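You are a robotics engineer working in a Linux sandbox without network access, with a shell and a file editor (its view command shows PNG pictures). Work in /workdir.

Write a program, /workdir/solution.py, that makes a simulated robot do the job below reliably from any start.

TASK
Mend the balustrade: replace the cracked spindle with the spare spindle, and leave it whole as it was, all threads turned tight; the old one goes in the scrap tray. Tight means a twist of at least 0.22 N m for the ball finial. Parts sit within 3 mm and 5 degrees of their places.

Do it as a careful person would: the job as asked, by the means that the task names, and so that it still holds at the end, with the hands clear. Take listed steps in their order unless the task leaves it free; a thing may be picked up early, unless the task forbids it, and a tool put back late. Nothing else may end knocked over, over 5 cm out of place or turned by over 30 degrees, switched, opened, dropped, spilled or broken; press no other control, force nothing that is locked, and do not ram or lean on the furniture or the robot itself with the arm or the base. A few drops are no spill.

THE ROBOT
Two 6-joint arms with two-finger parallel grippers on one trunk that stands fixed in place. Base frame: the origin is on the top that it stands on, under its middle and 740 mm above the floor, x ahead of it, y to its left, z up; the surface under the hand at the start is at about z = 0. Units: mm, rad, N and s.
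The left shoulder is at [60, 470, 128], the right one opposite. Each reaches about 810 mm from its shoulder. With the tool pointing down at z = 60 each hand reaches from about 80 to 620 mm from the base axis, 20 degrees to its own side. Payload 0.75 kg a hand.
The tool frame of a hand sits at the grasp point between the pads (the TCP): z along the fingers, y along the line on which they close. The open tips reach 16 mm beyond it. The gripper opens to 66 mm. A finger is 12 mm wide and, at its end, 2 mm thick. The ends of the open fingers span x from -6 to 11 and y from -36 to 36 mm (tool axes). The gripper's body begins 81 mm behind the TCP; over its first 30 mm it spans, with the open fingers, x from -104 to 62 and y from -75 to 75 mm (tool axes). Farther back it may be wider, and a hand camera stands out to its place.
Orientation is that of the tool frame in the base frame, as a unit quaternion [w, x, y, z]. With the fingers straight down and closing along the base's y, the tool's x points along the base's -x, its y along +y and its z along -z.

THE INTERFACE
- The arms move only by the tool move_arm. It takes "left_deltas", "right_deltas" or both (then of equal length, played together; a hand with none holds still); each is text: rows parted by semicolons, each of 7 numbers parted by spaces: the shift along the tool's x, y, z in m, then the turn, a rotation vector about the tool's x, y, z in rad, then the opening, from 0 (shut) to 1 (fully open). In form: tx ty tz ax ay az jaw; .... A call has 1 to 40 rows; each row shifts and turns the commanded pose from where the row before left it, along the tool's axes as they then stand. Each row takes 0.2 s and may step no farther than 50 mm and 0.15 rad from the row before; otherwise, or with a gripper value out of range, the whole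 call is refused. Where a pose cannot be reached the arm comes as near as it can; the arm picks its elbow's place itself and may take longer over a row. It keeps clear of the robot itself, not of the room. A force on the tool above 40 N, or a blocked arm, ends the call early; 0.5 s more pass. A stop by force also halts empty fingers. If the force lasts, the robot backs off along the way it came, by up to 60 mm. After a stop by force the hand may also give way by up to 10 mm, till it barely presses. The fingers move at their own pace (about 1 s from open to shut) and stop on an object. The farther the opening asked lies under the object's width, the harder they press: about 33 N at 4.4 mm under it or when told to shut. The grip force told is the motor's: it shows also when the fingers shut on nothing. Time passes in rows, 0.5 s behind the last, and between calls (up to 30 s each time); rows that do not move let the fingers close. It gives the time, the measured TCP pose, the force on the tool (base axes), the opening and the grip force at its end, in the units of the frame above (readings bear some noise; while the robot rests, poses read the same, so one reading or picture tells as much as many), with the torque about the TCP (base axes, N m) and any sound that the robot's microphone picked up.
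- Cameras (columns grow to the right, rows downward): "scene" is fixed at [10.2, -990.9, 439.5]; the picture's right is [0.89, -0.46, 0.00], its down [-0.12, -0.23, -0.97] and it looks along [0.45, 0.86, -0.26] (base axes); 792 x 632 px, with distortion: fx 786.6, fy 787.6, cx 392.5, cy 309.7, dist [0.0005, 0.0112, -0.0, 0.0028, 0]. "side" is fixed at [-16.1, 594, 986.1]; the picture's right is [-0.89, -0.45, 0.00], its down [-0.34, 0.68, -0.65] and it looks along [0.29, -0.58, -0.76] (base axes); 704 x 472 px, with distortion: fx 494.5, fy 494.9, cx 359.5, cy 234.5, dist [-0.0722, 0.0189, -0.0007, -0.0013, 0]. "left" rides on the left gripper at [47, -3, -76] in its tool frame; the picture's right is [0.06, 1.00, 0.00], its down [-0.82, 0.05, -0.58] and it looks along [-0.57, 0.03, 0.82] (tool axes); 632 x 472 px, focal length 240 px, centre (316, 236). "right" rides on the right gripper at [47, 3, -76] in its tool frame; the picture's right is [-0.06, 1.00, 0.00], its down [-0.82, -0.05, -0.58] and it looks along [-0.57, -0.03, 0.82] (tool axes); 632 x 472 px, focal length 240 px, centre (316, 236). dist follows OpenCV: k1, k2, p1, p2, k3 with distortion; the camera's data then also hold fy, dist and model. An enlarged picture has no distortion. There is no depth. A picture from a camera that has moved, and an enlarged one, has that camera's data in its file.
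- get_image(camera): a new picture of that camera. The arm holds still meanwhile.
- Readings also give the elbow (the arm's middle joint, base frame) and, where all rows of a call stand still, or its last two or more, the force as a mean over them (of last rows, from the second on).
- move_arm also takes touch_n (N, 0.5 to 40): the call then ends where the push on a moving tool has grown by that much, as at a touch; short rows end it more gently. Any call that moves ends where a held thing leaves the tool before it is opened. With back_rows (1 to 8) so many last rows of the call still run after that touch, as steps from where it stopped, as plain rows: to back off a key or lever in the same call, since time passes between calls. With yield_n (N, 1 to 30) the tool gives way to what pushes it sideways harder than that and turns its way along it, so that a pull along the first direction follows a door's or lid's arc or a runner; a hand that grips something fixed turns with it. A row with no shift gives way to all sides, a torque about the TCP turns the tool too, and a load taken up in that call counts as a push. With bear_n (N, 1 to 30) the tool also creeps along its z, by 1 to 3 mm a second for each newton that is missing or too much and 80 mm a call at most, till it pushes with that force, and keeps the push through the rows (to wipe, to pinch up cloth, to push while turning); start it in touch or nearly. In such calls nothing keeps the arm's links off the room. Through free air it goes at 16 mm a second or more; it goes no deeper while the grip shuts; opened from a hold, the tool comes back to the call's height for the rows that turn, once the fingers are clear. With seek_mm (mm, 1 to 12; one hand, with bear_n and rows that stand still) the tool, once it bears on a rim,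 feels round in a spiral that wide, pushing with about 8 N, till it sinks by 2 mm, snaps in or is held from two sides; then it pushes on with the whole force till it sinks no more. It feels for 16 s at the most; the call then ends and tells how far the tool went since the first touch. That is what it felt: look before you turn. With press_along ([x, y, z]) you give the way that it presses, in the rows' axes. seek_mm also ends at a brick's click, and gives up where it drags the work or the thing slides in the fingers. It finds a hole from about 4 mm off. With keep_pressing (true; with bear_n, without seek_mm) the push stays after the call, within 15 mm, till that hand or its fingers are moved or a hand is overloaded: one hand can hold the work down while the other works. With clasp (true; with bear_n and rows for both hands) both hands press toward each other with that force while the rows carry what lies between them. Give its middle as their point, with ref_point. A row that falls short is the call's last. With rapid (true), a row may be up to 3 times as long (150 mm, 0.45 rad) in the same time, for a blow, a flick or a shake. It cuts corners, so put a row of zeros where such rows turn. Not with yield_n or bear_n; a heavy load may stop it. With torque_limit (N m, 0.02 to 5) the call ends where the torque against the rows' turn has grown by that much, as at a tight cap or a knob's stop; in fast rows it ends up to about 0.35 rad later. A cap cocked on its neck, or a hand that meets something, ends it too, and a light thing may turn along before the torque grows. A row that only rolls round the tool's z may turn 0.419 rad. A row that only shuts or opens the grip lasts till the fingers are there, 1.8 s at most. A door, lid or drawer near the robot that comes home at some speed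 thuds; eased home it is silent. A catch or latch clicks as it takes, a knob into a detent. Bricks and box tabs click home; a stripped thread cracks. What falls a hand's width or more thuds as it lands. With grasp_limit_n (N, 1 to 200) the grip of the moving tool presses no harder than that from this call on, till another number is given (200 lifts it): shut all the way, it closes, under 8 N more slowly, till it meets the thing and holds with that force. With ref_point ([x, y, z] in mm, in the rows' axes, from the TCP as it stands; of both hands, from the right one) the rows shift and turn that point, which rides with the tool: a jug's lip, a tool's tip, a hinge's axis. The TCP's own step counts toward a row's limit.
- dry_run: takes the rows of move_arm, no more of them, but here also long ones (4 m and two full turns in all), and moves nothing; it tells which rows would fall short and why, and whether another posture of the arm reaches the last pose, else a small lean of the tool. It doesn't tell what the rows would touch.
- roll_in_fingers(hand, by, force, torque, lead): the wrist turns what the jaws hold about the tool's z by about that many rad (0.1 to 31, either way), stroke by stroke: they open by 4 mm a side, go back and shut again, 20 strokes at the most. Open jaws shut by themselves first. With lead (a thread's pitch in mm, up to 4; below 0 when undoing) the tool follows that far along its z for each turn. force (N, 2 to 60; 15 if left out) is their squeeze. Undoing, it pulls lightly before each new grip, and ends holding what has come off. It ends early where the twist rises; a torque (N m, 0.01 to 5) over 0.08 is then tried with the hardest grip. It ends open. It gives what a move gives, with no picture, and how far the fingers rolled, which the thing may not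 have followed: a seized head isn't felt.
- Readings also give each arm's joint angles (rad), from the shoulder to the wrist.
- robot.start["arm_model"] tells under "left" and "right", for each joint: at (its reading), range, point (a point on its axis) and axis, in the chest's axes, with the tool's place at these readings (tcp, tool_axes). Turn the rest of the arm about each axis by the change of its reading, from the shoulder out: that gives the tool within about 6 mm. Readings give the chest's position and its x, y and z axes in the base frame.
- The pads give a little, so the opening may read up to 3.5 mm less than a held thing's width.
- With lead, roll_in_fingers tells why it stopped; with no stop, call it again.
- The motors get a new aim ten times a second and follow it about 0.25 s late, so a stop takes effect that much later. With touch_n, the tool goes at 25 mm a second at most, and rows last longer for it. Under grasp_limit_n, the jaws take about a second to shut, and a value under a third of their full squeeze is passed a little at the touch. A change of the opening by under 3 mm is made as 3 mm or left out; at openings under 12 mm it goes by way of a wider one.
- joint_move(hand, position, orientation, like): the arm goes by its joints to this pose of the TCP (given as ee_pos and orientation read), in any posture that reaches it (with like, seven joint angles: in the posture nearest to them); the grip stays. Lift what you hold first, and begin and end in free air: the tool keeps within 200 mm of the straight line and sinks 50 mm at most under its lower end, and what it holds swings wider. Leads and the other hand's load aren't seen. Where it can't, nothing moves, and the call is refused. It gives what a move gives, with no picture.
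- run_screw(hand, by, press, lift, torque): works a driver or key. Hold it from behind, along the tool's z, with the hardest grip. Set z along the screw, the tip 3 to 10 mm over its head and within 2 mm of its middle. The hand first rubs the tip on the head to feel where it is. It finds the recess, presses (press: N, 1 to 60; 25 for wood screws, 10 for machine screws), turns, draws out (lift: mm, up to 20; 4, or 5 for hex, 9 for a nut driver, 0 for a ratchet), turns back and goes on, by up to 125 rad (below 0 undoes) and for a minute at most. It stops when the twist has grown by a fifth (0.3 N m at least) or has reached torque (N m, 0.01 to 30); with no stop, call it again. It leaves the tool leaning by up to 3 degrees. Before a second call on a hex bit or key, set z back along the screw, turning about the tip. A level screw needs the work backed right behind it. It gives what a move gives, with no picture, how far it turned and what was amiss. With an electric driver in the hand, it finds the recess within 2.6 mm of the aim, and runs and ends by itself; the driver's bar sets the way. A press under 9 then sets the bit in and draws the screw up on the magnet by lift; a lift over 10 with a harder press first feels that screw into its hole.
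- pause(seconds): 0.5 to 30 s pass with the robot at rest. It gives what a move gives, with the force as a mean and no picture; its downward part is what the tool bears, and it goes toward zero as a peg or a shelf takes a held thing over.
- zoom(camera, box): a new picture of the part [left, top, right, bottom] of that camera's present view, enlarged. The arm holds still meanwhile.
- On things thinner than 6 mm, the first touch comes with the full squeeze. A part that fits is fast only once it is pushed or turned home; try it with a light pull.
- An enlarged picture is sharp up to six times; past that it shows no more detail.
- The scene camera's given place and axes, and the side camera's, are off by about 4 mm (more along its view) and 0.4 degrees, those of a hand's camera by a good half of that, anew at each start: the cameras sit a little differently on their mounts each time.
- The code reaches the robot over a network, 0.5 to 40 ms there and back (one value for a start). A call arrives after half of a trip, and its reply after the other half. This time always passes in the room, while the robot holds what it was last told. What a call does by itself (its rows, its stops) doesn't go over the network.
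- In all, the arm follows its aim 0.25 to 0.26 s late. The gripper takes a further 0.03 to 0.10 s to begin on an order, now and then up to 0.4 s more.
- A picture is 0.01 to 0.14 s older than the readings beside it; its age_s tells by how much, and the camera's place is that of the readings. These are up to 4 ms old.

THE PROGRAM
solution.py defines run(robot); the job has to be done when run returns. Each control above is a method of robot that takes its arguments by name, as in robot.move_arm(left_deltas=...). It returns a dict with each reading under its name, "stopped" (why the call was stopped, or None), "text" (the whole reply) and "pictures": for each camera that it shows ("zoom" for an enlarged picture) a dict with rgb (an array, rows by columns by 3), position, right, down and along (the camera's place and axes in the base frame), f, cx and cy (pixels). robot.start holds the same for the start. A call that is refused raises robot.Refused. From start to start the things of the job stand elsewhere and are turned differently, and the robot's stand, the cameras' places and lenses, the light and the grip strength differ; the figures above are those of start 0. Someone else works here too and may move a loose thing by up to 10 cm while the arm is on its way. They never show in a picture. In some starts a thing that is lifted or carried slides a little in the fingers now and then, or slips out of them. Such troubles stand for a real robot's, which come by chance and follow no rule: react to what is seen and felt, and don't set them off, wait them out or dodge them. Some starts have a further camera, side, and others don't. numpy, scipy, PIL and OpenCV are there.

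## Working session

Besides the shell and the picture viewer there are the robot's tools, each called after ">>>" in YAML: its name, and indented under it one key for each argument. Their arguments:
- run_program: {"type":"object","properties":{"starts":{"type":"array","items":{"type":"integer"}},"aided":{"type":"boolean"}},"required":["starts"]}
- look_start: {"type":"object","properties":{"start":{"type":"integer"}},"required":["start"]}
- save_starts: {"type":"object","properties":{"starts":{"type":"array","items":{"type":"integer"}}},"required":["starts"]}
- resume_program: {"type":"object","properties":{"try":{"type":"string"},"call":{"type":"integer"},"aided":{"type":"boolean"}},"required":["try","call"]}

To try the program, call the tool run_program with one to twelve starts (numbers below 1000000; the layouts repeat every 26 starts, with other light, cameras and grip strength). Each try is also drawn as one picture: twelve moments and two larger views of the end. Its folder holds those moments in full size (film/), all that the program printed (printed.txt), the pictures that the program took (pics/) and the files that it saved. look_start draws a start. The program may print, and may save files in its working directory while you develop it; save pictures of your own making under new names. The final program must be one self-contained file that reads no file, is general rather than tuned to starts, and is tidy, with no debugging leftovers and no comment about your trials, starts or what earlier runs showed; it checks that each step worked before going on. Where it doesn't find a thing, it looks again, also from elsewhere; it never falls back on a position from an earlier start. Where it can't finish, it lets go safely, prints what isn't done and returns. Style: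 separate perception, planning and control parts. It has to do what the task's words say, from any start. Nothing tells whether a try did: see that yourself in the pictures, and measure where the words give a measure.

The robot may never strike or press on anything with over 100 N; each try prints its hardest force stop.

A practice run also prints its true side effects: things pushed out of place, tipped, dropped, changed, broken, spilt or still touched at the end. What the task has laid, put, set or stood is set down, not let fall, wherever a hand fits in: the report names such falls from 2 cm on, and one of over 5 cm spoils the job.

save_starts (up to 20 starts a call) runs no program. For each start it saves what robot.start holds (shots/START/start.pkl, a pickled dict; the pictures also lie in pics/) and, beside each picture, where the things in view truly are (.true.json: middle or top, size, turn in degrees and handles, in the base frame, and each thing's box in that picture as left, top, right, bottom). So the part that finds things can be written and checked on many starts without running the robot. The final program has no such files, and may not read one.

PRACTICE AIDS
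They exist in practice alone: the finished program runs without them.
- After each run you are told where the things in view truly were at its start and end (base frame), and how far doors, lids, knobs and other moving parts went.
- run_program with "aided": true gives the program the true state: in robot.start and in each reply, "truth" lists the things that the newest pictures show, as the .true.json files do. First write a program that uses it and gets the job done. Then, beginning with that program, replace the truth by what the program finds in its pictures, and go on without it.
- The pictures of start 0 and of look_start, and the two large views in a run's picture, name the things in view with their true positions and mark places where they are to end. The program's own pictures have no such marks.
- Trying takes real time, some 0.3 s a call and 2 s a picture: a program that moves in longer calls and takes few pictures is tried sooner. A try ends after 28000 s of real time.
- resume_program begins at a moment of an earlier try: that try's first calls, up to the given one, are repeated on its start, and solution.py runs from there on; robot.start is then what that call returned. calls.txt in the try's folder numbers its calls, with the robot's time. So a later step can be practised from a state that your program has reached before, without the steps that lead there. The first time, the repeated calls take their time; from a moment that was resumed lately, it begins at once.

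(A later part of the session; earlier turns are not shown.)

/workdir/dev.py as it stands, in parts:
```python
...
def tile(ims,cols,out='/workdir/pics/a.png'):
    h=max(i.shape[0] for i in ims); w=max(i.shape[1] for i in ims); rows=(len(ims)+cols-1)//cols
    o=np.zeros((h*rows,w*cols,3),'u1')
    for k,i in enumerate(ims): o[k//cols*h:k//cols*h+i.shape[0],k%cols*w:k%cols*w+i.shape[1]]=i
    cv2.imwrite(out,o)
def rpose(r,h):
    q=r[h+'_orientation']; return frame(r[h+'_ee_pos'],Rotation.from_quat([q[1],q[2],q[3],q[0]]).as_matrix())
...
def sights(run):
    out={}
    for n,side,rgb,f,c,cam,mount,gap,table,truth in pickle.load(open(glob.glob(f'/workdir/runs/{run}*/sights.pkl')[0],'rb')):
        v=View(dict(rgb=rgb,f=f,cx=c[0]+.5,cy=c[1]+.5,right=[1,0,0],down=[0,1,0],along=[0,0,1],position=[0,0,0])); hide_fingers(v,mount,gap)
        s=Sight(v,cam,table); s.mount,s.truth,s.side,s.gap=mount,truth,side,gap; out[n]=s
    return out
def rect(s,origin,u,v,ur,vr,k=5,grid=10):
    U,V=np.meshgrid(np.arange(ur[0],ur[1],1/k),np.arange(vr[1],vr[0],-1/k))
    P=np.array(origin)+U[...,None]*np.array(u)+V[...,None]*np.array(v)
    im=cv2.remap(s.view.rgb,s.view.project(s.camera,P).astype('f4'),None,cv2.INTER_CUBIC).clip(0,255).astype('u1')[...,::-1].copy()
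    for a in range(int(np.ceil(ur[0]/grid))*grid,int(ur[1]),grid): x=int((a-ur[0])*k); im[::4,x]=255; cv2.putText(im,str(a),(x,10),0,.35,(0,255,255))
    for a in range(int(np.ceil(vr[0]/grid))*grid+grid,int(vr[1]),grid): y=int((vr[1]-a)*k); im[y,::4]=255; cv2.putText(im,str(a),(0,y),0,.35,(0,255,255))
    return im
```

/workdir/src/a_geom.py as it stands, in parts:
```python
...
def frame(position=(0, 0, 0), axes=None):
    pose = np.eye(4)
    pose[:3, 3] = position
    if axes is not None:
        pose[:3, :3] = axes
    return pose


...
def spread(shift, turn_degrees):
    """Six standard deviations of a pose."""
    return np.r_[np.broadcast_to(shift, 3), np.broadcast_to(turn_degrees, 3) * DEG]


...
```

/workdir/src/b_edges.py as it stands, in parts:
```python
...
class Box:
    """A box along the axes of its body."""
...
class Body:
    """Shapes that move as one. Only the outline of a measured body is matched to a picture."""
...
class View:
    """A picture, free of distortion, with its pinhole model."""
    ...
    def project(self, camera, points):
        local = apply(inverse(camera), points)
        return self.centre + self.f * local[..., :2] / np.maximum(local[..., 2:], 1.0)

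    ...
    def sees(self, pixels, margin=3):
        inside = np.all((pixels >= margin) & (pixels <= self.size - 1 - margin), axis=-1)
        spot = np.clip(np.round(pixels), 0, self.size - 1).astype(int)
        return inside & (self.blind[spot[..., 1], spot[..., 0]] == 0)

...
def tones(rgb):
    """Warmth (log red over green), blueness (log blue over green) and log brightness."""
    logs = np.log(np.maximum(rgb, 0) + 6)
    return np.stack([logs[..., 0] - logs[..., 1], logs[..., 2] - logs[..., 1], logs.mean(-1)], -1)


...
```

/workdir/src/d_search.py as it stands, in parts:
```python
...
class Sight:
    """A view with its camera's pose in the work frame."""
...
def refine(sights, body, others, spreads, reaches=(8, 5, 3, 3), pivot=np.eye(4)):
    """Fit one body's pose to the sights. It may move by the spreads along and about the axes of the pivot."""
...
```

```bash
cd /workdir; grep -n -A3 'search red\|search pale' runs/009_start0/log.txt | head -12 | cut -c1-240; sed -n '/find_cracked/,$p' runs/009_start0/log.txt | grep -v 'locate\|>> check\|>> spot\|>> rel' | cut -c1-230 | head -90
```

```text
34:[36]   search red ['0.59 [  0.  360.2] 0', '0.58 [  0.  360.2] 172', '0.51 [  0.  323.5] 172']
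35-[36]   refine red [  0.7 344.8  -5.2] rv[ 0.   0.  -0.4] corr [  0.7 -15.4  -5.2] [ 0.   0.  -0.4] n 365 share 0.81 | mid [  0.7 344.8  12.8] scrap tray [  0. 345.  18.] yaw -90.0 tilt 0
36-[36]   refine red [  0.7 344.8  -5.1] rv[  0.    0.  179.6] corr [  0.7 -15.4  -5.1] [0.  0.  7.1] n 361 share 0.80 | mid [  0.7 344.8  12.9] scrap tray [  0. 345.  18.] yaw -90.0 tilt 0
37-[36]   refine red [  0.7 344.8  -5.2] rv[  0.    0.  179.6] corr [ 0.7 21.3 -5.2] [0.  0.  7.1] n 361 share 0.80 | mid [  0.7 344.8  12.8] scrap tray [  0. 345.  18.] yaw -90.0 tilt 0
--
39:[36]   search pale ['0.63 [  88.8 -253.1] 15', '0.48 [  88.8 -253.1] 45', '0.45 [  88.8 -253.1] 82']
40-[36]   refine pale [  90.6 -253.4   -1.1] rv[ 0.   0.  18.9] corr [ 1.9 -0.4 -1.1] [0.  0.  3.9] n 163 share 0.93 | mid [  90.6 -253.4   67.4] spare spindle [  90. -253.   75.] yaw -71.0 tilt 0
41-[36]   refine pale [  90.7 -253.5   -1.1] rv[ 0.   0.  19.6] corr [ 1.9 -0.4 -1.1] [  0.    0.  -25.4] n 163 share 0.93 | mid [  90.7 -253.5   67.4] spare spindle [  90. -253.   75.] yaw -71.0 tilt 0
42-[36]   refine pale [  90.7 -253.4   -1. ] rv[  0.    0.  108.2] corr [ 1.9 -0.4 -1. ] [ 0.   0.  25.7] n 167 share 0.95 | mid [  90.7 -253.4   67.5] spare spindle [  90. -253.   75.] yaw -71.0 tilt 0
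--
92:[288]   search red ['0.15 [  0.7 357.2] 0', '0.11 [  0.7 394.4] 0', '0.11 [ 25.5 382. ] 45']
93-[290]   locate [  1.  332.6 110.8] face -90.4 tilt 15.0 corr [-0.4  1.1  0.1] [ 0.  -0.  -0.2] n 72 share 0.84
[261] >> find_cracked ['left']
[265] grey [-1.49, 1.48, -1.56, -1.3]
[265] >> pull_cracked ['left']
[265] lean 24.0
[268] >> take ['left']
[277]   settle left [ -0.5 -27.5 118.7] face -70.4 tilt 24.0 calls 6 miss [1.6 0.3] False
[278]   jaws (0,) {} gap 16.8 [ -0.1 -27.9 121.8] face -70.9 tilt 24.4
[279] lift [ -1.  -26.5 125.5] face -70.8 tilt 24.1 [0.2, -0.6, -1.4]
[280] lift [  0.2 -27.8 148.9] face -70.8 tilt 25.2 [-0.9, 4.8, -1.7]
[281] lift [  1.4 -27.2 150.2] face -71.0 tilt 24.4 [-1.7, 5.5, -1.1]
[283]   refine grey [-45.9 -28.7  38.2] rv[-0.  -0.   0.6] corr [ 1.1 -1.5  0.7] [-1.1 -0.7  0. ] n 70 share 0.82 | mid [-45.9 -28.7  87.2] cracked spindle [-46. -29.  87.] yaw -89.0 tilt 0
[284] >> lay_cracked ['left']
[288]   refine grey [  2.  381.8 138.7] rv[ 22.4   3.4 -19.2] corr [ 0.  -0.1  0.2] [-0.3  0.   0. ] n 85 share 0.88 | mid [  1.6 363.  183.9] cracked spindle [  1. 364. 184.] yaw -110.0 tilt 23
[288]   search red ['0.15 [  0.7 357.2] 0', '0.11 [  0.7 394.4] 0', '0.11 [ 25.5 382. ] 45']
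[291]   jaws (0, 8) {} gap 17.5 [  0.  332.  110.4] face -90.5 tilt 15.2
[292] lay [  0.2 330.3  95.5] face -90.6 tilt 14.9 [0.5, 0.1, 0.7] 17.5
[293] lay [  0.7 317.   80.1] face -90.5 tilt 15.2 [-1.5, 1.7, 1.2] 17.3
[294] lay [  0.3 304.   63.6] face -90.4 tilt 15.3 [-1.1, 2.0, 1.4] 17.5
[295] lay [  0.1 293.6  43.9] face -90.1 tilt 14.9 [-2.1, 5.7, 2.6] 17.5
[296]   CALL move_arm {} | stops so far: 1, the hardest at 48 N stopped in row 4 (left hand): the force on the tool passed its limit at 48 N (the readings are from after the stop); the commanded pose is now the measured one | F [0
[296] lay [  3.3 292.7  42.5] face -91.4 tilt 14.2 [0.4, 0.6, -1.1] 17.5
[304] >> fit_spare ['right']
[304] >> find ['right']
[309]   search pale ['0.54 [  87.6 -250.3] 15', '0.41 [  87.6 -250.3] 45', '0.40 [  93.7 -250.3] 82']
[309]   refine pale [  90.3 -252.6   -0.7] rv[ 0.  0. 19.] corr [ 2.8 -2.3 -0.7] [0. 0. 4.] n 89 share 1.00 | mid [  90.3 -252.6   67.8] spare spindle [  90. -253.   75.] yaw -71.0 tilt 0
[309]   refine pale [  90.1 -252.8   -0.1] rv[ 0.  0. 42.] corr [ 2.5 -2.4 -0.1] [ 0.  0. -3.] n 12 share 0.14 | mid [  90.1 -252.8   68.4] spare spindle [  90. -253.   75.] yaw -71.0 tilt 0
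[309]   refine pale [  90.1 -252.8   -0.1] rv[ 0.   0.  81.5] corr [-3.7 -2.5 -0.1] [ 0.  0. -1.] n 11 share 0.13 | mid [  90.1 -252.8   68.4] spare spindle [  90. -253.   75.] yaw -71.0 tilt 0
[309] >> take ['right']
[314]   jaws (0,) {} gap 17.0 [  89.  -252.   119.7] face 20.6 tilt 0.3
[315] lift [  88.6 -252.3  123.9] face 20.5 tilt 1.0 [0.1, 0.5, -1.4]
[316] lift [  89.2 -251.9  134.6] face 20.9 tilt 0.3 [0.1, 0.1, -0.9]
[317] lift [  88.1 -251.9  156.4] face 20.6 tilt 0.4 [-0.7, 0.0, -1.2]
[322]   refine pale [-56.6 -30.   52.3] rv[-0.  -0.5 88.8] corr [-0.1 -0.8  1.3] [ 0.4 -0.5  0. ] n 80 share 0.99 | mid [-57.  -30.3 101.3] spare spindle [-56. -29. 100.] yaw -2.0 tilt 1
[324]   refine pale [ -0.5 -29.5  41. ] rv[ 0.2  0.1 88.3] corr [-0.   0.   0.1] [ 0. -0.  0.] n 72 share 0.96 | mid [ -0.3 -29.6  90. ] spare spindle [ -1. -30.  89.] yaw -2.0 tilt 0
[330]   settle right [ -0.  -28.5 131. ] face 90.0 tilt 0.9 calls 6 miss [1.4 0.2] False
[331] insert [ -0.1 -26.8  35.9] rv[-0.  -0.4 88.6] [0.8, 1.7, 3.1]
[332] insert [  0.7 -25.2  35.8] rv[ 0.2 -1.1 88.6] [-0.5, 0.7, 11.8]
[333] insert [  3.1 -22.8  35.6] rv[ 0.8 -2.1 88.6] [-0.9, 0.0, 21.5]
[334] insert [  4.9 -24.9  32.6] rv[ 0.3 -2.  88.1] [-0.7, -1.9, 29.3]
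[335] insert [  1.4 -32.3  16.2] rv[-0.5  0.4 88.2] [-0.7, -2.8, 30.4]
[338] >> fit_rail ['right']
[338] >> find ['right']
[343]   search wood ['0.62 [-126.5   75.8] 0', '0.57 [-126.5  134.6] 0', '0.56 [-126.5  101. ] 0']
[343]   refine wood [-126.4   75.6    0.6] rv[ 0.   0.  -0.2] corr [ 0.1 -0.2  0.6] [ 0.   0.  -0.2] n 270 share 1.00 | mid [-126.4   75.6    8.6] top rail [-126.   76.    8.] yaw -90.0 tilt 0
[343]   refine wood [-126.2  133.6    0.7] rv[ 0.   0.  -0.2] corr [ 0.3 -0.9  0.7] [ 0.   0.  -0.2] n 241 share 0.79 | mid [-126.2  133.6    8.7] top rail [-126.   76.    8.] yaw -90.0 tilt 0
[343]   refine wood [-126.4   75.7    0.6] rv[ 0.   0.  -0.2] corr [  0.1 -25.4   0.6] [ 0.   0.  -0.2] n 270 share 1.00 | mid [-126.4   75.7    8.6] top rail [-126.   76.    8.] yaw -90.0 tilt 0
[343] >> take ['right']
[353]   settle right [-126.4   75.6   19.5] face 89.8 tilt 0.0 calls 6 miss [1.9 0.3] False
[354]   jaws (0,) {} gap 31.3 [-127.6   75.6   18.4] face 89.8 tilt 0.2
[356]   refine wood [-127.7   73.1   58.1] rv[-0.2  0.  -0.3] corr [-1.3  0.9  0.1] [ 0.2  0.1 -0.1] n 452 share 0.96 | mid [-127.7   73.1   66.1] top rail [-127.   73.   66.] yaw -90.0 tilt 0
[360]   refine wood [  0.7   0.6 165.3] rv[ 0.2 -0.2  0.2] corr [ 0.   0.2 -0.1] [ 0.1 -0.  -0. ] n 240 share 0.82 | mid [  0.6   0.6 173.3] top rail [  1.   0. 174.] yaw -90.0 tilt 0
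[371]   refine wood [ -0.3  -0.2 151.9] rv[-0.2 -0.   0.2] corr [ 0.  -0.1  0.1] [-0.1 -0.   0. ] n 246 share 0.91 | mid [ -0.3  -0.2 159.9] top rail [  0.  -1. 160.] yaw -90.0 tilt 0
[372] insert [ -0.3  -0.2 144.8] rv[ 0.  -0.1 -0.1] [1.1, 3.2, 0.0] [-0.02, 0.0, 0.02]
[373] insert [ -0.2   0.  142.3] rv[ 0.3 -0.2 -0.1] [1.0, 2.4, 0.2] [-0.02, -0.01, 0.01]
[374] insert [ -0.1  -0.2 138.5] rv[ 0.4 -0.3 -0.1] [1.0, 1.1, -0.4] [-0.02, 0.0, -0.01]
[375] insert [  0.7   0.1 132.1] rv[0.1 0.3 0. ] [-0.1, 0.5, -0.3] [-0.03, -0.02, -0.04]
[376] insert [  0.8  -0.5 127.8] rv[-0.1  0.1  0.1] [0.3, 0.9, 0.2] [-0.03, 0.0, 0.03]
[377] insert [  0.7   0.1 121.5] rv[-0. -0. -0.] [0.9, 0.5, 8.0] [-0.27, 0.15, 0.05]
[378] insert [  0.7   0.1 121.6] rv[ 0.4 -0.3 -0. ] [0.7, 0.9, 9.8] [-0.29, 0.19, 0.07]
[379]   refine wood [  1.   -0.1 121.6] rv[ 0.1 -0.2 -0.1] corr [-0.  -0.1  0.1] [-0.2  0.1 -0. ] n 193 share 0.85 | mid [  1.   -0.1 129.6] top rail [  1.   0. 130.] yaw -90.0 tilt 0
[381] >> screw_on ['right']
[381] >> find ['right']
[385]   search dark ['0.58 [-138.  -147.4] 0', '0.31 [-144.8 -154.1] 0', '0.24 [-178.6  -83.2] 0']
[385]   refine dark [-137.7 -147.1    0.4] rv[0. 0. 0.] corr [0.3 0.2 0.4] [0. 0. 0.] n 41 share 0.98 | mid [-137.7 -147.1   22.1] ball finial [-138. -148.   22.] yaw 29.0 tilt 0
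[385] >> take ['right']
[391]   jaws (0,) {} gap 31.1 [-137.6 -147.9   27.4] face 68.7 tilt 0.1
[396]   refine dark [   1.  -143.4  172. ] rv[ 0.3 -0.1 21.3] corr [ 0.3 -0.3  2.2] [ 0.  0. -0.] n 33 share 0.87 | mid [   0.9 -143.5  193.7] ball finial [   1. -144.  194.] yaw 47.0 tilt 1
[403] insert [   1.1 -143.8  149.9] rv[  0.   -0.6 108.6] [0.3, 0.3, 1.2]
[404] insert [   1.4 -143.7  149.4] rv[ -0.2  -1.3 108. ] [-0.8, 0.2, 12.9]
[405] insert [   1.6 -143.5  149.3] rv[ -0.1  -1.4 108.1] [-2.0, -1.2, 23.6]
[406]   jaws (0, 12) {} gap 29.2 [   0.7 -145.1  165. ] face 177.1 tilt 0.3
[407]   twisted (-4.6, -0.9151409227783982, 0.2) [   0.3 -144.3  163.4] face -85.9 tilt 0.4 [1.9, 3.2, 3.7] [0.0, 0.04, 0.04]
[409] ball finial [   0. -145.  166.] yaw -131.0 tilt 0
[415]   jaws (0, 12) {} gap 31.1 [  -0.4 -145.2  168.1] face 177.3 tilt 0.2
[416]   twisted (-4.6, -0.9151409227783982, 0.2) [   0.3 -145.7  167.2] face -86.0 tilt 0.2 [1.0, 0.5, 0.7] [-0.02, -0.31, 0.03]
[418] ball finial [   0. -145.  165.] yaw -34.0 tilt 0
[422]   jaws (0, 12) {} gap 30.8 [   0.6 -145.   165. ] face 177.1 tilt 0.2
[423]   twisted (-4.6, -0.9151409227783982, 0.2) [   0.3 -144.5  164.1] face -86.0 tilt 0.1 [4.2, 3.3, 0.1] [-0.01, 0.16, 0.06]
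[425] ball finial [   0. -145.  164.] yaw 63.0 tilt 0
[430]   jaws (0, 12) {} gap 30.9 [  -0.4 -145.1  165. ] face 177.6 tilt 0.2
[431]   twisted (-4.6, -0.9151409227783982, 0.2) [   0.5 -145.3  164.3] face -85.7 tilt 0.3 [3.7, 2.4, 0.3] [0.0, 0.05, 0.05]
[433] ball finial [   0. -145.  163.] yaw 160.0 tilt 0
[436]   jaws (0, 12) {} gap 30.9 [   0.2 -145.   167. ] face 176.6 tilt 0.2
[437]   twisted (-4.6, -0.9151409227783982, 0.2) [   0.2 -145.3  166.3] face -86.1 tilt 0.2 [-0.3, -0.8, -0.3] [-0.09, 0.13, 0.04]
[439] ball finial [   0. -145.  162.] yaw -102.0 tilt 0
[444]   jaws (0, 12) {} gap 31.3 [  -0.1 -145.   165.2] face 177.0 tilt 0.3
[445]   twisted (-4.6, -0.9151409227783982, 0.2) [   0.3 -145.2  164.1] face -86.3 tilt 0.3 [-1.9, -1.9, 2.0] [0.06, 0.11, 0.04]
[447] ball finial [   0. -145.  162.] yaw -6.0 tilt 0
[451]   twisted (-4.6, -0.9151409227783982, 0.2) [   0.2 -144.2  165.3] face -86.2 tilt 0.1 [0.6, 1.5, -3.2] [0.01, 0.22, 0.04]
[453] ball finial [   0. -145.  161.] yaw 92.0 tilt 0
```

```bash
cd /workdir && sed -n '/^\[453\]/,$p' runs/009_start0/log.txt | grep -v 'locate\|>> check\|>> spot\|>> rel\|search\|jaws' | sed 's/(-4.6, -0.9151409227783982, 0.2)//' | cut -c1-250 | grep -v 'twisted  \[.*face [68]\|^\[5[0-4].\] ball' | head -50; ls runs/009_start0/*.jpg | sed -n 25,45p | xargs -n1 basename | tr '\n' ' '; ls runs/009_start0/film
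```

```text
[453] ball finial [   0. -145.  161.] yaw 92.0 tilt 0
[457]   twisted  [   0.2 -144.2  166.7] face -86.4 tilt 0.4 [0.0, 1.9, 0.8] [0.01, 0.06, 0.07]
[459] ball finial [   0. -145.  160.] yaw -170.0 tilt 0
[464]   CALL move_arm {'torque_limit': 0.15} | stops so far: 1, the hardest at 48 N stopped in row 7 (right hand): the torque grew by the amount asked; the commanded pose is now the measured one | F [2.2, -0.1, -0.8] M [-0.01, 0.05, -0.15] gap 32.8 1
[464]   twisted  [   0.1 -145.4  167.1] face 119.7 tilt 0.1 [2.2, -0.1, -0.8] [-0.01, 0.05, -0.15]
[466] ball finial [   0. -145.  160.] yaw 137.0 tilt 0
[467]   twisted (-0.02,) [   0.3 -145.3  167. ] face 119.8 tilt 0.1 [-0.5, 0.8, -1.4] [0.03, -0.07, 0.08]
[468]   twisted (-0.02,) [   0.3 -145.3  167. ] face 118.9 tilt 0.0 [0.7, -0.2, -1.4] [0.03, -0.02, 0.42]
[471] ball finial [   0. -145.  160.] yaw 136.0 tilt 0
[473] >> screw_on ['left']
[473] >> find ['left']
[477]   refine dark [142.2 202.7   0.6] rv[0. 0. 0.] corr [-0.5 -0.   0.6] [0. 0. 0.] n 45 share 1.00 | mid [142.2 202.7  22.3] ball finial [142. 203.  22.] yaw -13.0 tilt 0
[477] >> take ['left']
[487]   settle left [142.2 202.7  28.3] face -46.1 tilt 0.0 calls 6 miss [2.6 0.3] False
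[493]   refine dark [ -1.  146.8 166.4] rv[  0.9  -0.2 -44.2] corr [-0.6  0.9  0.3] [-0. -0.  0.] n 37 share 0.90 | mid [ -1.2 146.5 188. ] ball finial [ -1. 147. 188.] yaw -57.0 tilt 1
[501] insert [ -0.2 146.3 148.8] rv[  0.3  -0.  114. ] [0.3, -1.2, 2.1]
[502] insert [ -0.1 145.  145.7] rv[  0.2   0.4 114.2] [-0.1, -0.8, 6.6]
[503] insert [ -0.2 145.  145.6] rv[  0.1   0.5 114. ] [-1.1, -0.2, 11.5]
[505]   twisted  [ -1.4 145.6 175.5] face 164.8 tilt 0.2 [-1.0, 1.3, 5.9] [-0.07, 0.01, 0.05]
[515]   settle left [  0.  145.  172.7] face 68.2 tilt 0.0 calls 6 miss [1.6 0.2] False
[517]   twisted  [ -2.  145.6 168.6] face 165.4 tilt 0.5 [1.8, -2.5, -0.6] [-0.25, 0.02, 0.02]
[525]   twisted  [  0.1 144.9 168.7] face 164.9 tilt 0.1 [1.0, -1.1, 0.0] [-0.15, -0.02, 0.05]
[535]   twisted  [  1.3 144.9 166.4] face 164.6 tilt 0.1 [3.5, -5.0, 0.1] [0.14, -0.1, 0.05]
[545]   twisted  [  0.7 145.2 164.8] face 165.3 tilt 0.0 [2.4, -2.3, -0.4] [-0.01, -0.07, 0.05]
[555]   twisted  [  0.6 145.1 165.4] face 165.3 tilt 0.2 [-0.7, 2.2, -0.3] [0.03, 0.1, 0.04]
[557] ball finial [  0. 145. 162.] yaw -16.0 tilt 0
[564]   twisted  [  2.  144.8 167.2] face 165.3 tilt 0.3 [1.1, -1.9, 0.5] [0.01, -0.03, 0.06]
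[566] ball finial [  0. 145. 161.] yaw 83.0 tilt 0
[572]   twisted  [  0.5 145.1 163.7] face 165.8 tilt 0.6 [-2.1, 1.5, 0.9] [0.02, 0.03, 0.05]
[574] ball finial [  0. 145. 160.] yaw -179.0 tilt 0
[581]   CALL move_arm {'torque_limit': 0.15} | stops so far: 1, the hardest at 48 N stopped in row 9 (left hand): the torque grew by the amount asked; the commanded pose is now the measured one | F [-0.9, 0.8, 0.1] M [0.01, -0.03, -0.12] gap 33.2 10.
[581]   twisted  [ -2.2 145.6 168.6] face -15.4 tilt 0.7 [-0.9, 0.8, 0.1] [0.01, -0.03, -0.12]
[583] ball finial [  0. 145. 160.] yaw 98.0 tilt 0
[584]   twisted (-0.02,) [ -2.4 145.6 168.7] face -15.2 tilt 0.7 [-1.3, 0.3, 2.2] [-0.02, 0.03, 0.13]
[585]   twisted (-0.02,) [ -2.4 145.7 168.7] face -16.0 tilt 0.7 [-0.1, 0.6, 2.6] [0.0, 0.02, 0.38]
[586]   twisted (-0.02,) [ -2.3 145.8 168.7] face -17.3 tilt 0.6 [-1.0, 0.3, 2.7] [0.11, 0.01, 0.43]
[589] ball finial [  0. 145. 160.] yaw 96.0 tilt 0
[591] END spindle [ 0. 87. 71.] yaw -90.0 tilt 0; spindle [ 0. 29. 71.] yaw -90.0 tilt 0; spare spindle [-90. -58.  10.] yaw -176.0 tilt 91; spindle [  0. -87.  71.] yaw -89.0 tilt 0; top rail [  1.   0. 130.] yaw -90.0 tilt 0; ball finial [  0. 145.
o288_fit_grey.jpg o288_look.jpg o290_look.jpg o297_look.jpg o301_look.jpg o309_fit_pale.jpg o309_look.jpg o322_fit_pale.jpg o322_look.jpg o324_fit_pale.jpg o324_look.jpg o338_look.jpg o343_fit_wood.jpg o343_look.jpg o356_fit_wood.jpg o356_look.jpg o360_fit_wood.jpg o360_look.jpg o371_fit_wood.jpg o371_look.jpg o379_fit_wood.jpg 00_0s.png
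01_50s.png
02_76s.png
03_135s.png
04_176s.png
05_265s.png
06_331s.png
07_461s.png
08_568s.png
09_794s.png
10_928s.png
11_1051s.png
```

```bash
cd /workdir && python3 - <<'E'
from dev import *
np.set_printoptions(precision=1)
M=pickle.load(open('runs/009_start0/moves.pkl','rb'))
for n,side,a,t,b,l0,l1,load,J in M:
    if 271<n<278 or 324<n<332 or 346<n<354:
        print(n,side[0],'want',(t-a)*1000,'dlead',(l1-l0)*np.array([3,5,5,1,1,3.5]),'got',(b-a)*1000,'miss',(J@(b-t))[:3])
E
```

```text
272 l want [-1.7 -2.8  6.8  1.5 -1.4 -1.1] dlead [-2.  -5.5 10.   0.2  0.  -1.5] got [ 0.2  0.   8.4  2.  -5.6  1.6] miss [-1.  -0.8 -2. ]
273 l want [-1.8 -2.8 -1.6 -0.5  4.2 -2.7] dlead [-1.8 -4.5 -3.3 -0.2  1.7 -1.3] got [-1.9  2.6 -5.4  1.7 10.4 -3.1] miss [-0.4  0.4 -2.6]
274 l want [ 0.1 -5.3  3.7 -2.2 -6.2  0.4] dlead [ 0.1  0.   3.3 -0.9 -1.7  0.6] got [-0.8 -0.6  0.5 -0.3  3.2  0.4] miss [-0.1  1.2 -2.7]
275 l want [ 0.9 -4.7  3.2 -1.9 -9.4  0. ] dlead [ 1.   0.   0.  -0.8  0.   0. ] got [  0.3  -1.9   4.2  -2.2 -11.5   1.6] miss [ 0.5 -0.  -2. ]
276 l want [ 0.6 -2.9 -1.   0.3  2.2 -1.6] dlead [ 0.7  0.  -2.   0.1  0.9 -0.6] got [-0.3 -2.4  4.  -1.9 -7.9 -0.8] miss [ 1.2 -0.5 -1.3]
277 l want [ 0.9 -0.5 -5.   2.2 10.  -0.8] dlead [ 1.   0.  -8.   0.9  1.1  0. ] got [-0.  -1.2 -6.8 -1.9 14.9 -1.7] miss [1.1 1.  0.8]
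325 r want [  1.7   4.3   5.7  -1.8 -13.9   2.1] dlead [ 2.   0.  10.  -0.7 -2.   3. ] got [  0.5   2.3   0.2  -0.5 -16.6   2. ] miss [1.3 1.6 2.4]
326 r want [ 1.1  2.1  5.5 -1.3  2.7  0.2] dlead [ 1.4  0.   0.  -0.5  1.1  0.2] got [0.5 2.6 8.4 0.2 1.2 0.4] miss [-0.3 -0.4 -1.1]
327 r want [ 0.6 -0.5 -3.  -1.4  1.6 -0.3] dlead [ 0.8 -1.  -5.9 -0.6  0.6 -0.4] got [-0.1  2.9 -0.5 -1.9 10.1  0.4] miss [-1.  -2.2 -2.1]
328 r want [ 0.7 -3.4 -2.5  0.4 -8.6 -0.7] dlead [ 0.9 -6.7 -4.1  0.2 -1.7 -0.9] got [ -1.   -0.6  -2.1   1.5 -11.8  -1.4] miss [ 0.7  0.2 -1.3]
329 r want [ 1.7 -2.8 -0.4 -1.1  3.3  0.7] dlead [ 1.  -2.2  0.  -0.4  1.3  1. ] got [ 0.2 -0.4 -0.2 -0.   0.5 -1.2] miss [ 0.6  0.2 -1.1]
330 r want [ 1.5 -2.4 -0.2 -1.1  2.7  1.9] dlead [0.  0.  0.  0.  0.7 2.6] got [ 5.6 -0.  -1.3 -4.   2.1  6.7] miss [-0.7  1.  -0.7]
331 r want [ -4.2   2.9  14.3   3.  -17.9  -4.8] dlead [-5.   5.9 10.   1.2 -2.  -5.5] got [  0.4  -0.    4.8   0.9 -11.1  -2.7] miss [-0.5  1.9  3.9]
347 r want [  0.6  37.3  25.1  -0.2 -61.6   2.4] dlead [ 0.7  0.   0.  -0.1  0.   0. ] got [ -0.7  31.7  30.6   0.9 -65.1  -1.2] miss [ 0.3 -0.7  1.1]
348 r want [ 1.3  5.6 -5.6 -1.   3.5  3.6] dlead [  1.1   0.  -10.   -0.3   1.4   0. ] got [-0.4  9.  -3.5  1.2  7.9 -1. ] miss [-0.  -2.  -2.1]
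349 r want [ 1.7 -3.4 -2.  -2.2 -4.4  4.6] dlead [ 0.  -6.8  0.   0.  -1.4  0. ] got [ 1.3  1.3 -5.3 -5.2 -7.3 12.3] miss [ 1.   1.  -1.3]
350 r want [ 0.5 -4.7  3.2  3.   2.9 -7.6] dlead [ 0.  -3.2  6.5  1.2  1.2 -7. ] got [ 0.7 -0.1 -0.3  0.   0.3 -7.8] miss [ 0.7  1.1 -1.2]
351 r want [-0.2 -4.6  3.5  2.9  2.6  0.2] dlead [-0.2  0.   3.5  0.8  0.8  0.3] got [ 0.7 -0.7  2.   0.8  7.6  0.3] miss [-0.2 -0.9 -1.4]
352 r want [-0.9 -3.9  1.5  2.1 -5.  -0.1] dlead [-1.   0.   0.   0.  -2.  -0.1] got [-0.1 -0.3  0.9  0.8 -3.3 -0.5] miss [-0.2 -0.5 -1.5]
353 r want [-0.8 -3.6  0.6  1.3 -1.7  0.4] dlead [-0.9  0.   0.   0.   0.   0.6] got [-0.1 -0.1 -0.6  7.1 -0.7 -0.7] miss [-1.3  0.1 -1.3]
```

```bash
cd /workdir && python3 - <<'E'
from dev import *
ims=[]
for st in (0,7):
    d=pickle.load(open(f'shots/{st}/start.pkl','rb')); v=View(d['pictures']['scene']); s=Sight(v,v.told,0); T=rpose(d,'right')
    ims.append(rect(s,T[:3,3],T[:3,0],-T[:3,2],(-150,110),(-30,250),2,20))
S=sights('009')
ims.append(cv2.resize(cv2.imread('runs/009_start0/o297_look.jpg'),None,fx=.55,fy=.55))
s=S[301]; print(s.camera[:3,3])
ims+= [rect(s,[0,345,z],[1,0,0],[0,1,0],(-80,80),(-115,115),2.4,10) for z in (36,4)]
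ims.append(cv2.resize(cv2.imread('runs/009_start0/o301_look.jpg'),None,fx=.55,fy=.55))
tile(ims,3)
E
```

```text
[ -0.49 323.75 254.11]
```

View /workdir/pics/a.png

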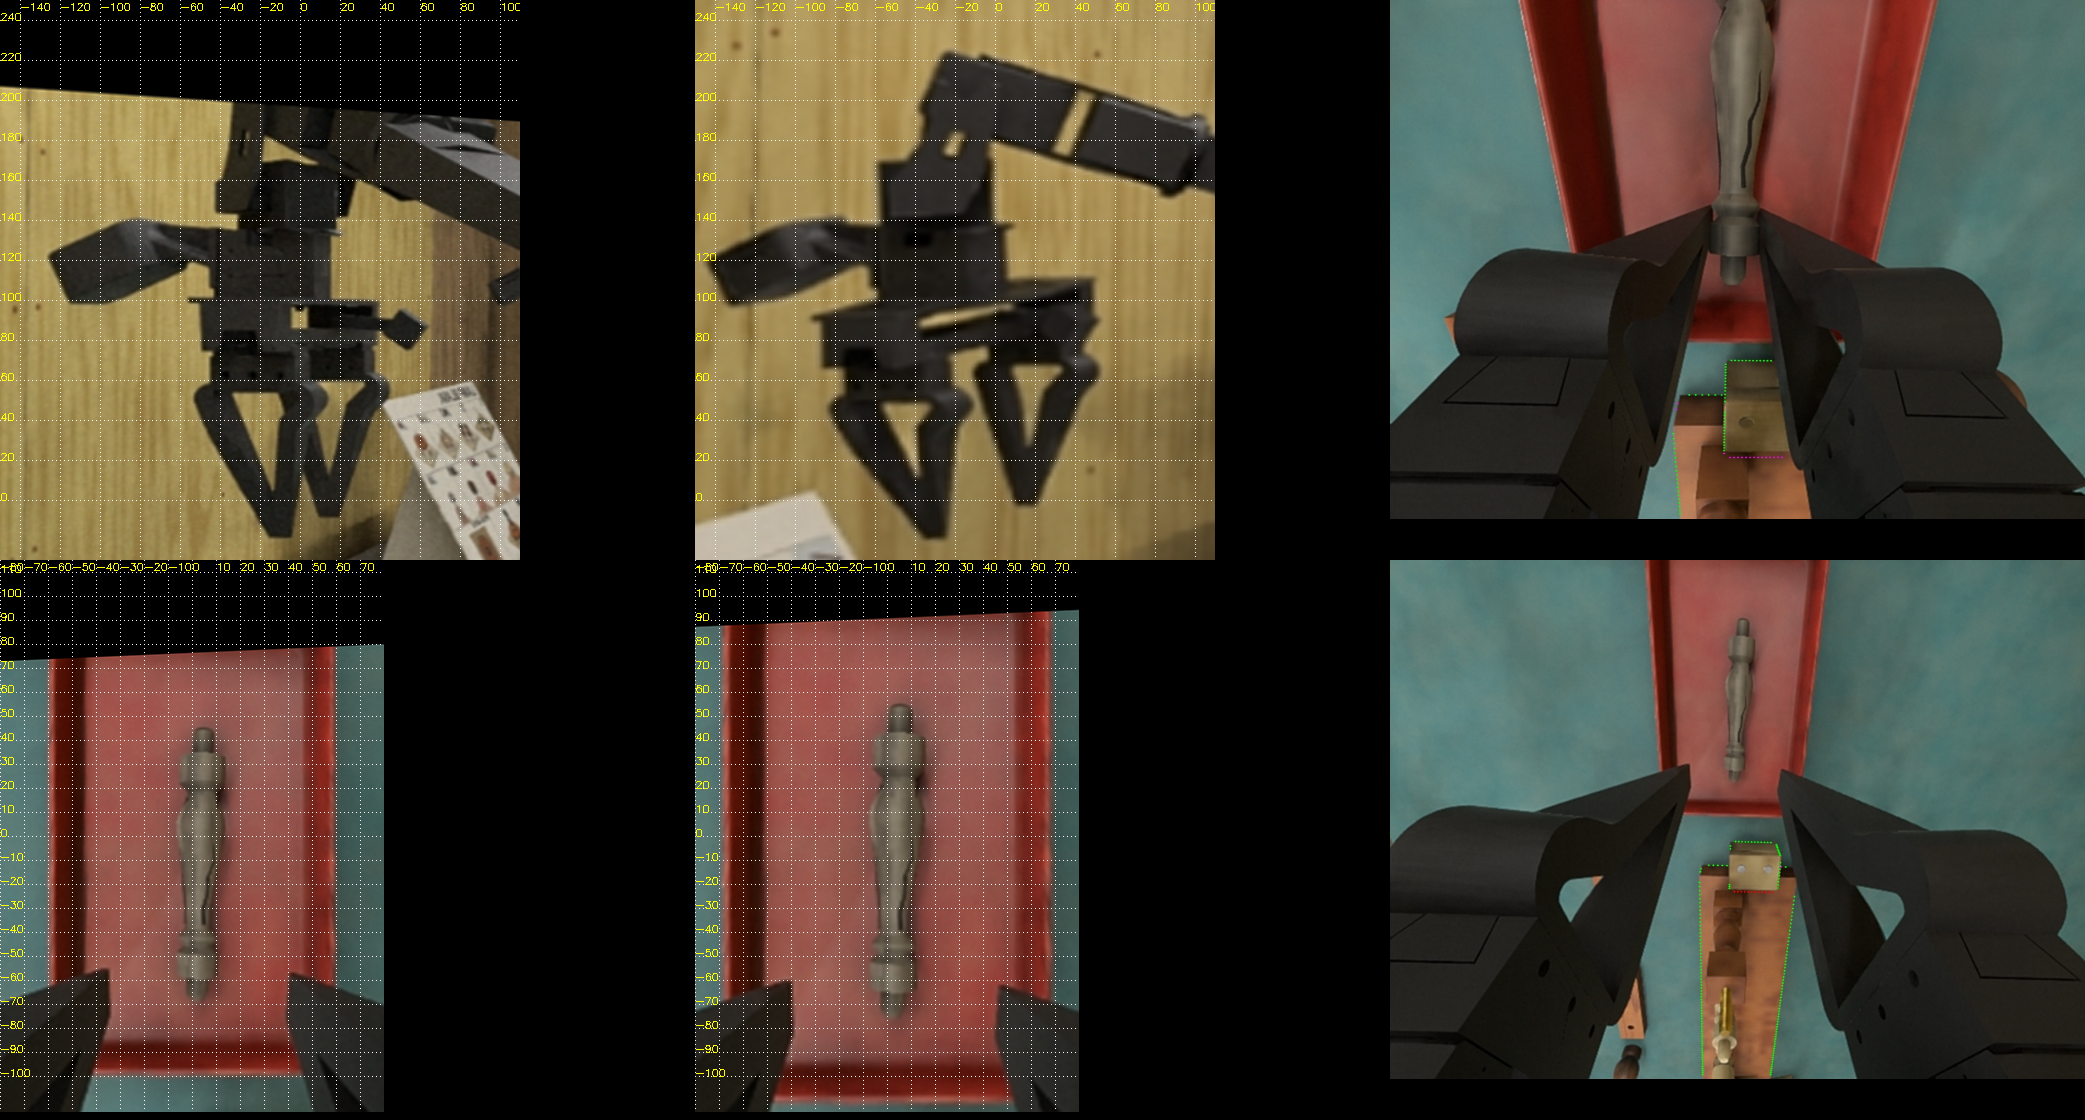

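```bash
cd /workdir && cat > t11.py <<'E'
from dev import *
np.set_printoptions(precision=1)
F0=np.array([3,5,5,1,1,3.5])*1e-3
def chains(run):
    M=pickle.load(open(glob.glob(f'runs/{run}*/moves.pkl')[0],'rb')); out=[]; cur=None
    for m in M:
        n,side,a,t,b,l0,l1,load,J=m[:9]; dc=t-a+(l1-l0)*F0 if len(m)==9 else m[9]
        big=np.abs(t-a).max()>0.08
        if big: cur=dict(side=side,s=np.where(np.abs(t-a)>0.03,l1,np.nan),J=J,steps=[],b=b); out.append(cur)
        elif cur is not None and cur['side']==side and np.abs(cur['b']-a).max()<0.002 and not load: cur['steps'].append((dc,b-a)); cur['b']=b
        else: cur=None
    return [c for c in out if c['steps']]
C=chains(sys.argv[1])
for side in('left','right'):
  for j in range(6):
    res=[]
    for lo,hi in((0,430),(430,700)):
        best=[]
        for B in np.arange(0,0.02,0.001):
            e=[]
            for c in C:
                if c['side']!=side or np.isnan(c['s'][j]) or not lo<np.linalg.norm(c['J'][:2,0])<hi: continue
                x=c['s'][j]*B
                for dc,got in c['steps']:
                    x+=dc[j]; mv=x-np.clip(x,-B,B); e.append(got[j]-mv); x-=got[j]; x=np.clip(x,-B-0.002,B+0.002)
            if e: best.append((np.sqrt(np.mean(np.square(e)))*1000,B*1000,len(e)))
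        res.append(np.round(min(best),1) if best else None)
    print(side,j,res)
E
python3 t11.py 009; python3 - <<'E'
from dev import *
S=sights('009'); L=[S[n] for n in S if S[n].side=='left' and n<302]
L=[s for s in L if s.view.sees(s.view.project(s.camera,np.array([[0,345,18.]]))).all()]; print(len(L))
for h in(30,32,34,36):
  for w in(58,59,60):
    sh=[Box([0,0,2],[2*w,2*w+80,4],'red'),*(Box([x,0,h/2],[3,2*w+80,h],'red') for x in(1.5-w,w-1.5)),*(Box([0,y,h/2],[2*w,3,h],'red') for y in(-38.5-w,38.5+w))]
    P,f=refine(L,Body(sh,frame([0,345,0])),[],spread((1,1,0),(0,0,.5)),(4,3)); print(h,w,P[:2,3],round(f.share,2),end=' | ')
  print()
s=S[301]; 
for p in([30,345,4],[-30,400,4],[40,280,4]): x=s.view.project(s.camera,np.array(p,float)).round().astype(int); print(s.tones[x[1],x[0]])
x=s.view.project(s.camera,np.array([3,350,25.])).round().astype(int); print(s.tones[x[1],x[0]])
E
```

```text
left 0 [array([4.8, 7. , 3. ]), array([0.9, 4. , 7. ])]
left 1 [array([1.1, 4. , 3. ]), array([ 4.3, 13. , 16. ])]
left 2 [array([ 4.9, 11. ,  3. ]), array([ 6.8,  6. , 21. ])]
left 3 [array([0.7, 1. , 1. ]), array([1.4, 6. , 2. ])]
left 4 [array([ 1.1, 10. ,  3. ]), array([ 5.4,  1. , 21. ])]
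left 5 [array([5.7, 7. , 4. ]), array([ 3.3,  5. , 59. ])]
right 0 [array([2.9, 4. , 7. ]), array([0.5, 5. , 1. ])]
right 1 [array([ 3.8,  6. , 11. ]), array([ 1.8, 16. ,  9. ])]
right 2 [array([3., 0., 7.]), array([ 4.,  9., 16.])]
right 3 [None, None]
right 4 [array([ 3.3,  3. , 13. ]), array([ 4.2,  1. , 16. ])]
right 5 [array([ 4.9,  6. , 35. ]), array([0.7, 5. , 1. ])]
4
30 58 [ -1.28 342.7 ] 0.27 | 30 59 [ -1.03 343.59] 0.31 | 30 60 [  1.01 344.48] 0.54 | 
32 58 [ -1.01 342.27] 0.4 | 32 59 [  0.24 343.02] 0.47 | 32 60 [  0.89 343.88] 0.74 | 
34 58 [  0.17 343.44] 0.43 | 34 59 [  1.17 344.39] 0.74 | 34 60 [  0.07 345.37] 0.67 | 
36 58 [  0.3  344.82] 0.54 | 36 59 [  0.36 345.83] 0.74 | 36 60 [  0.3 346.8] 0.62 | 
[ 0.84 -0.05 -0.1 ]
[ 0.96 -0.04 -0.1 ]
[ 1.07 -0.08 -0.27]
[ 0.37 -0.1   0.09]
```

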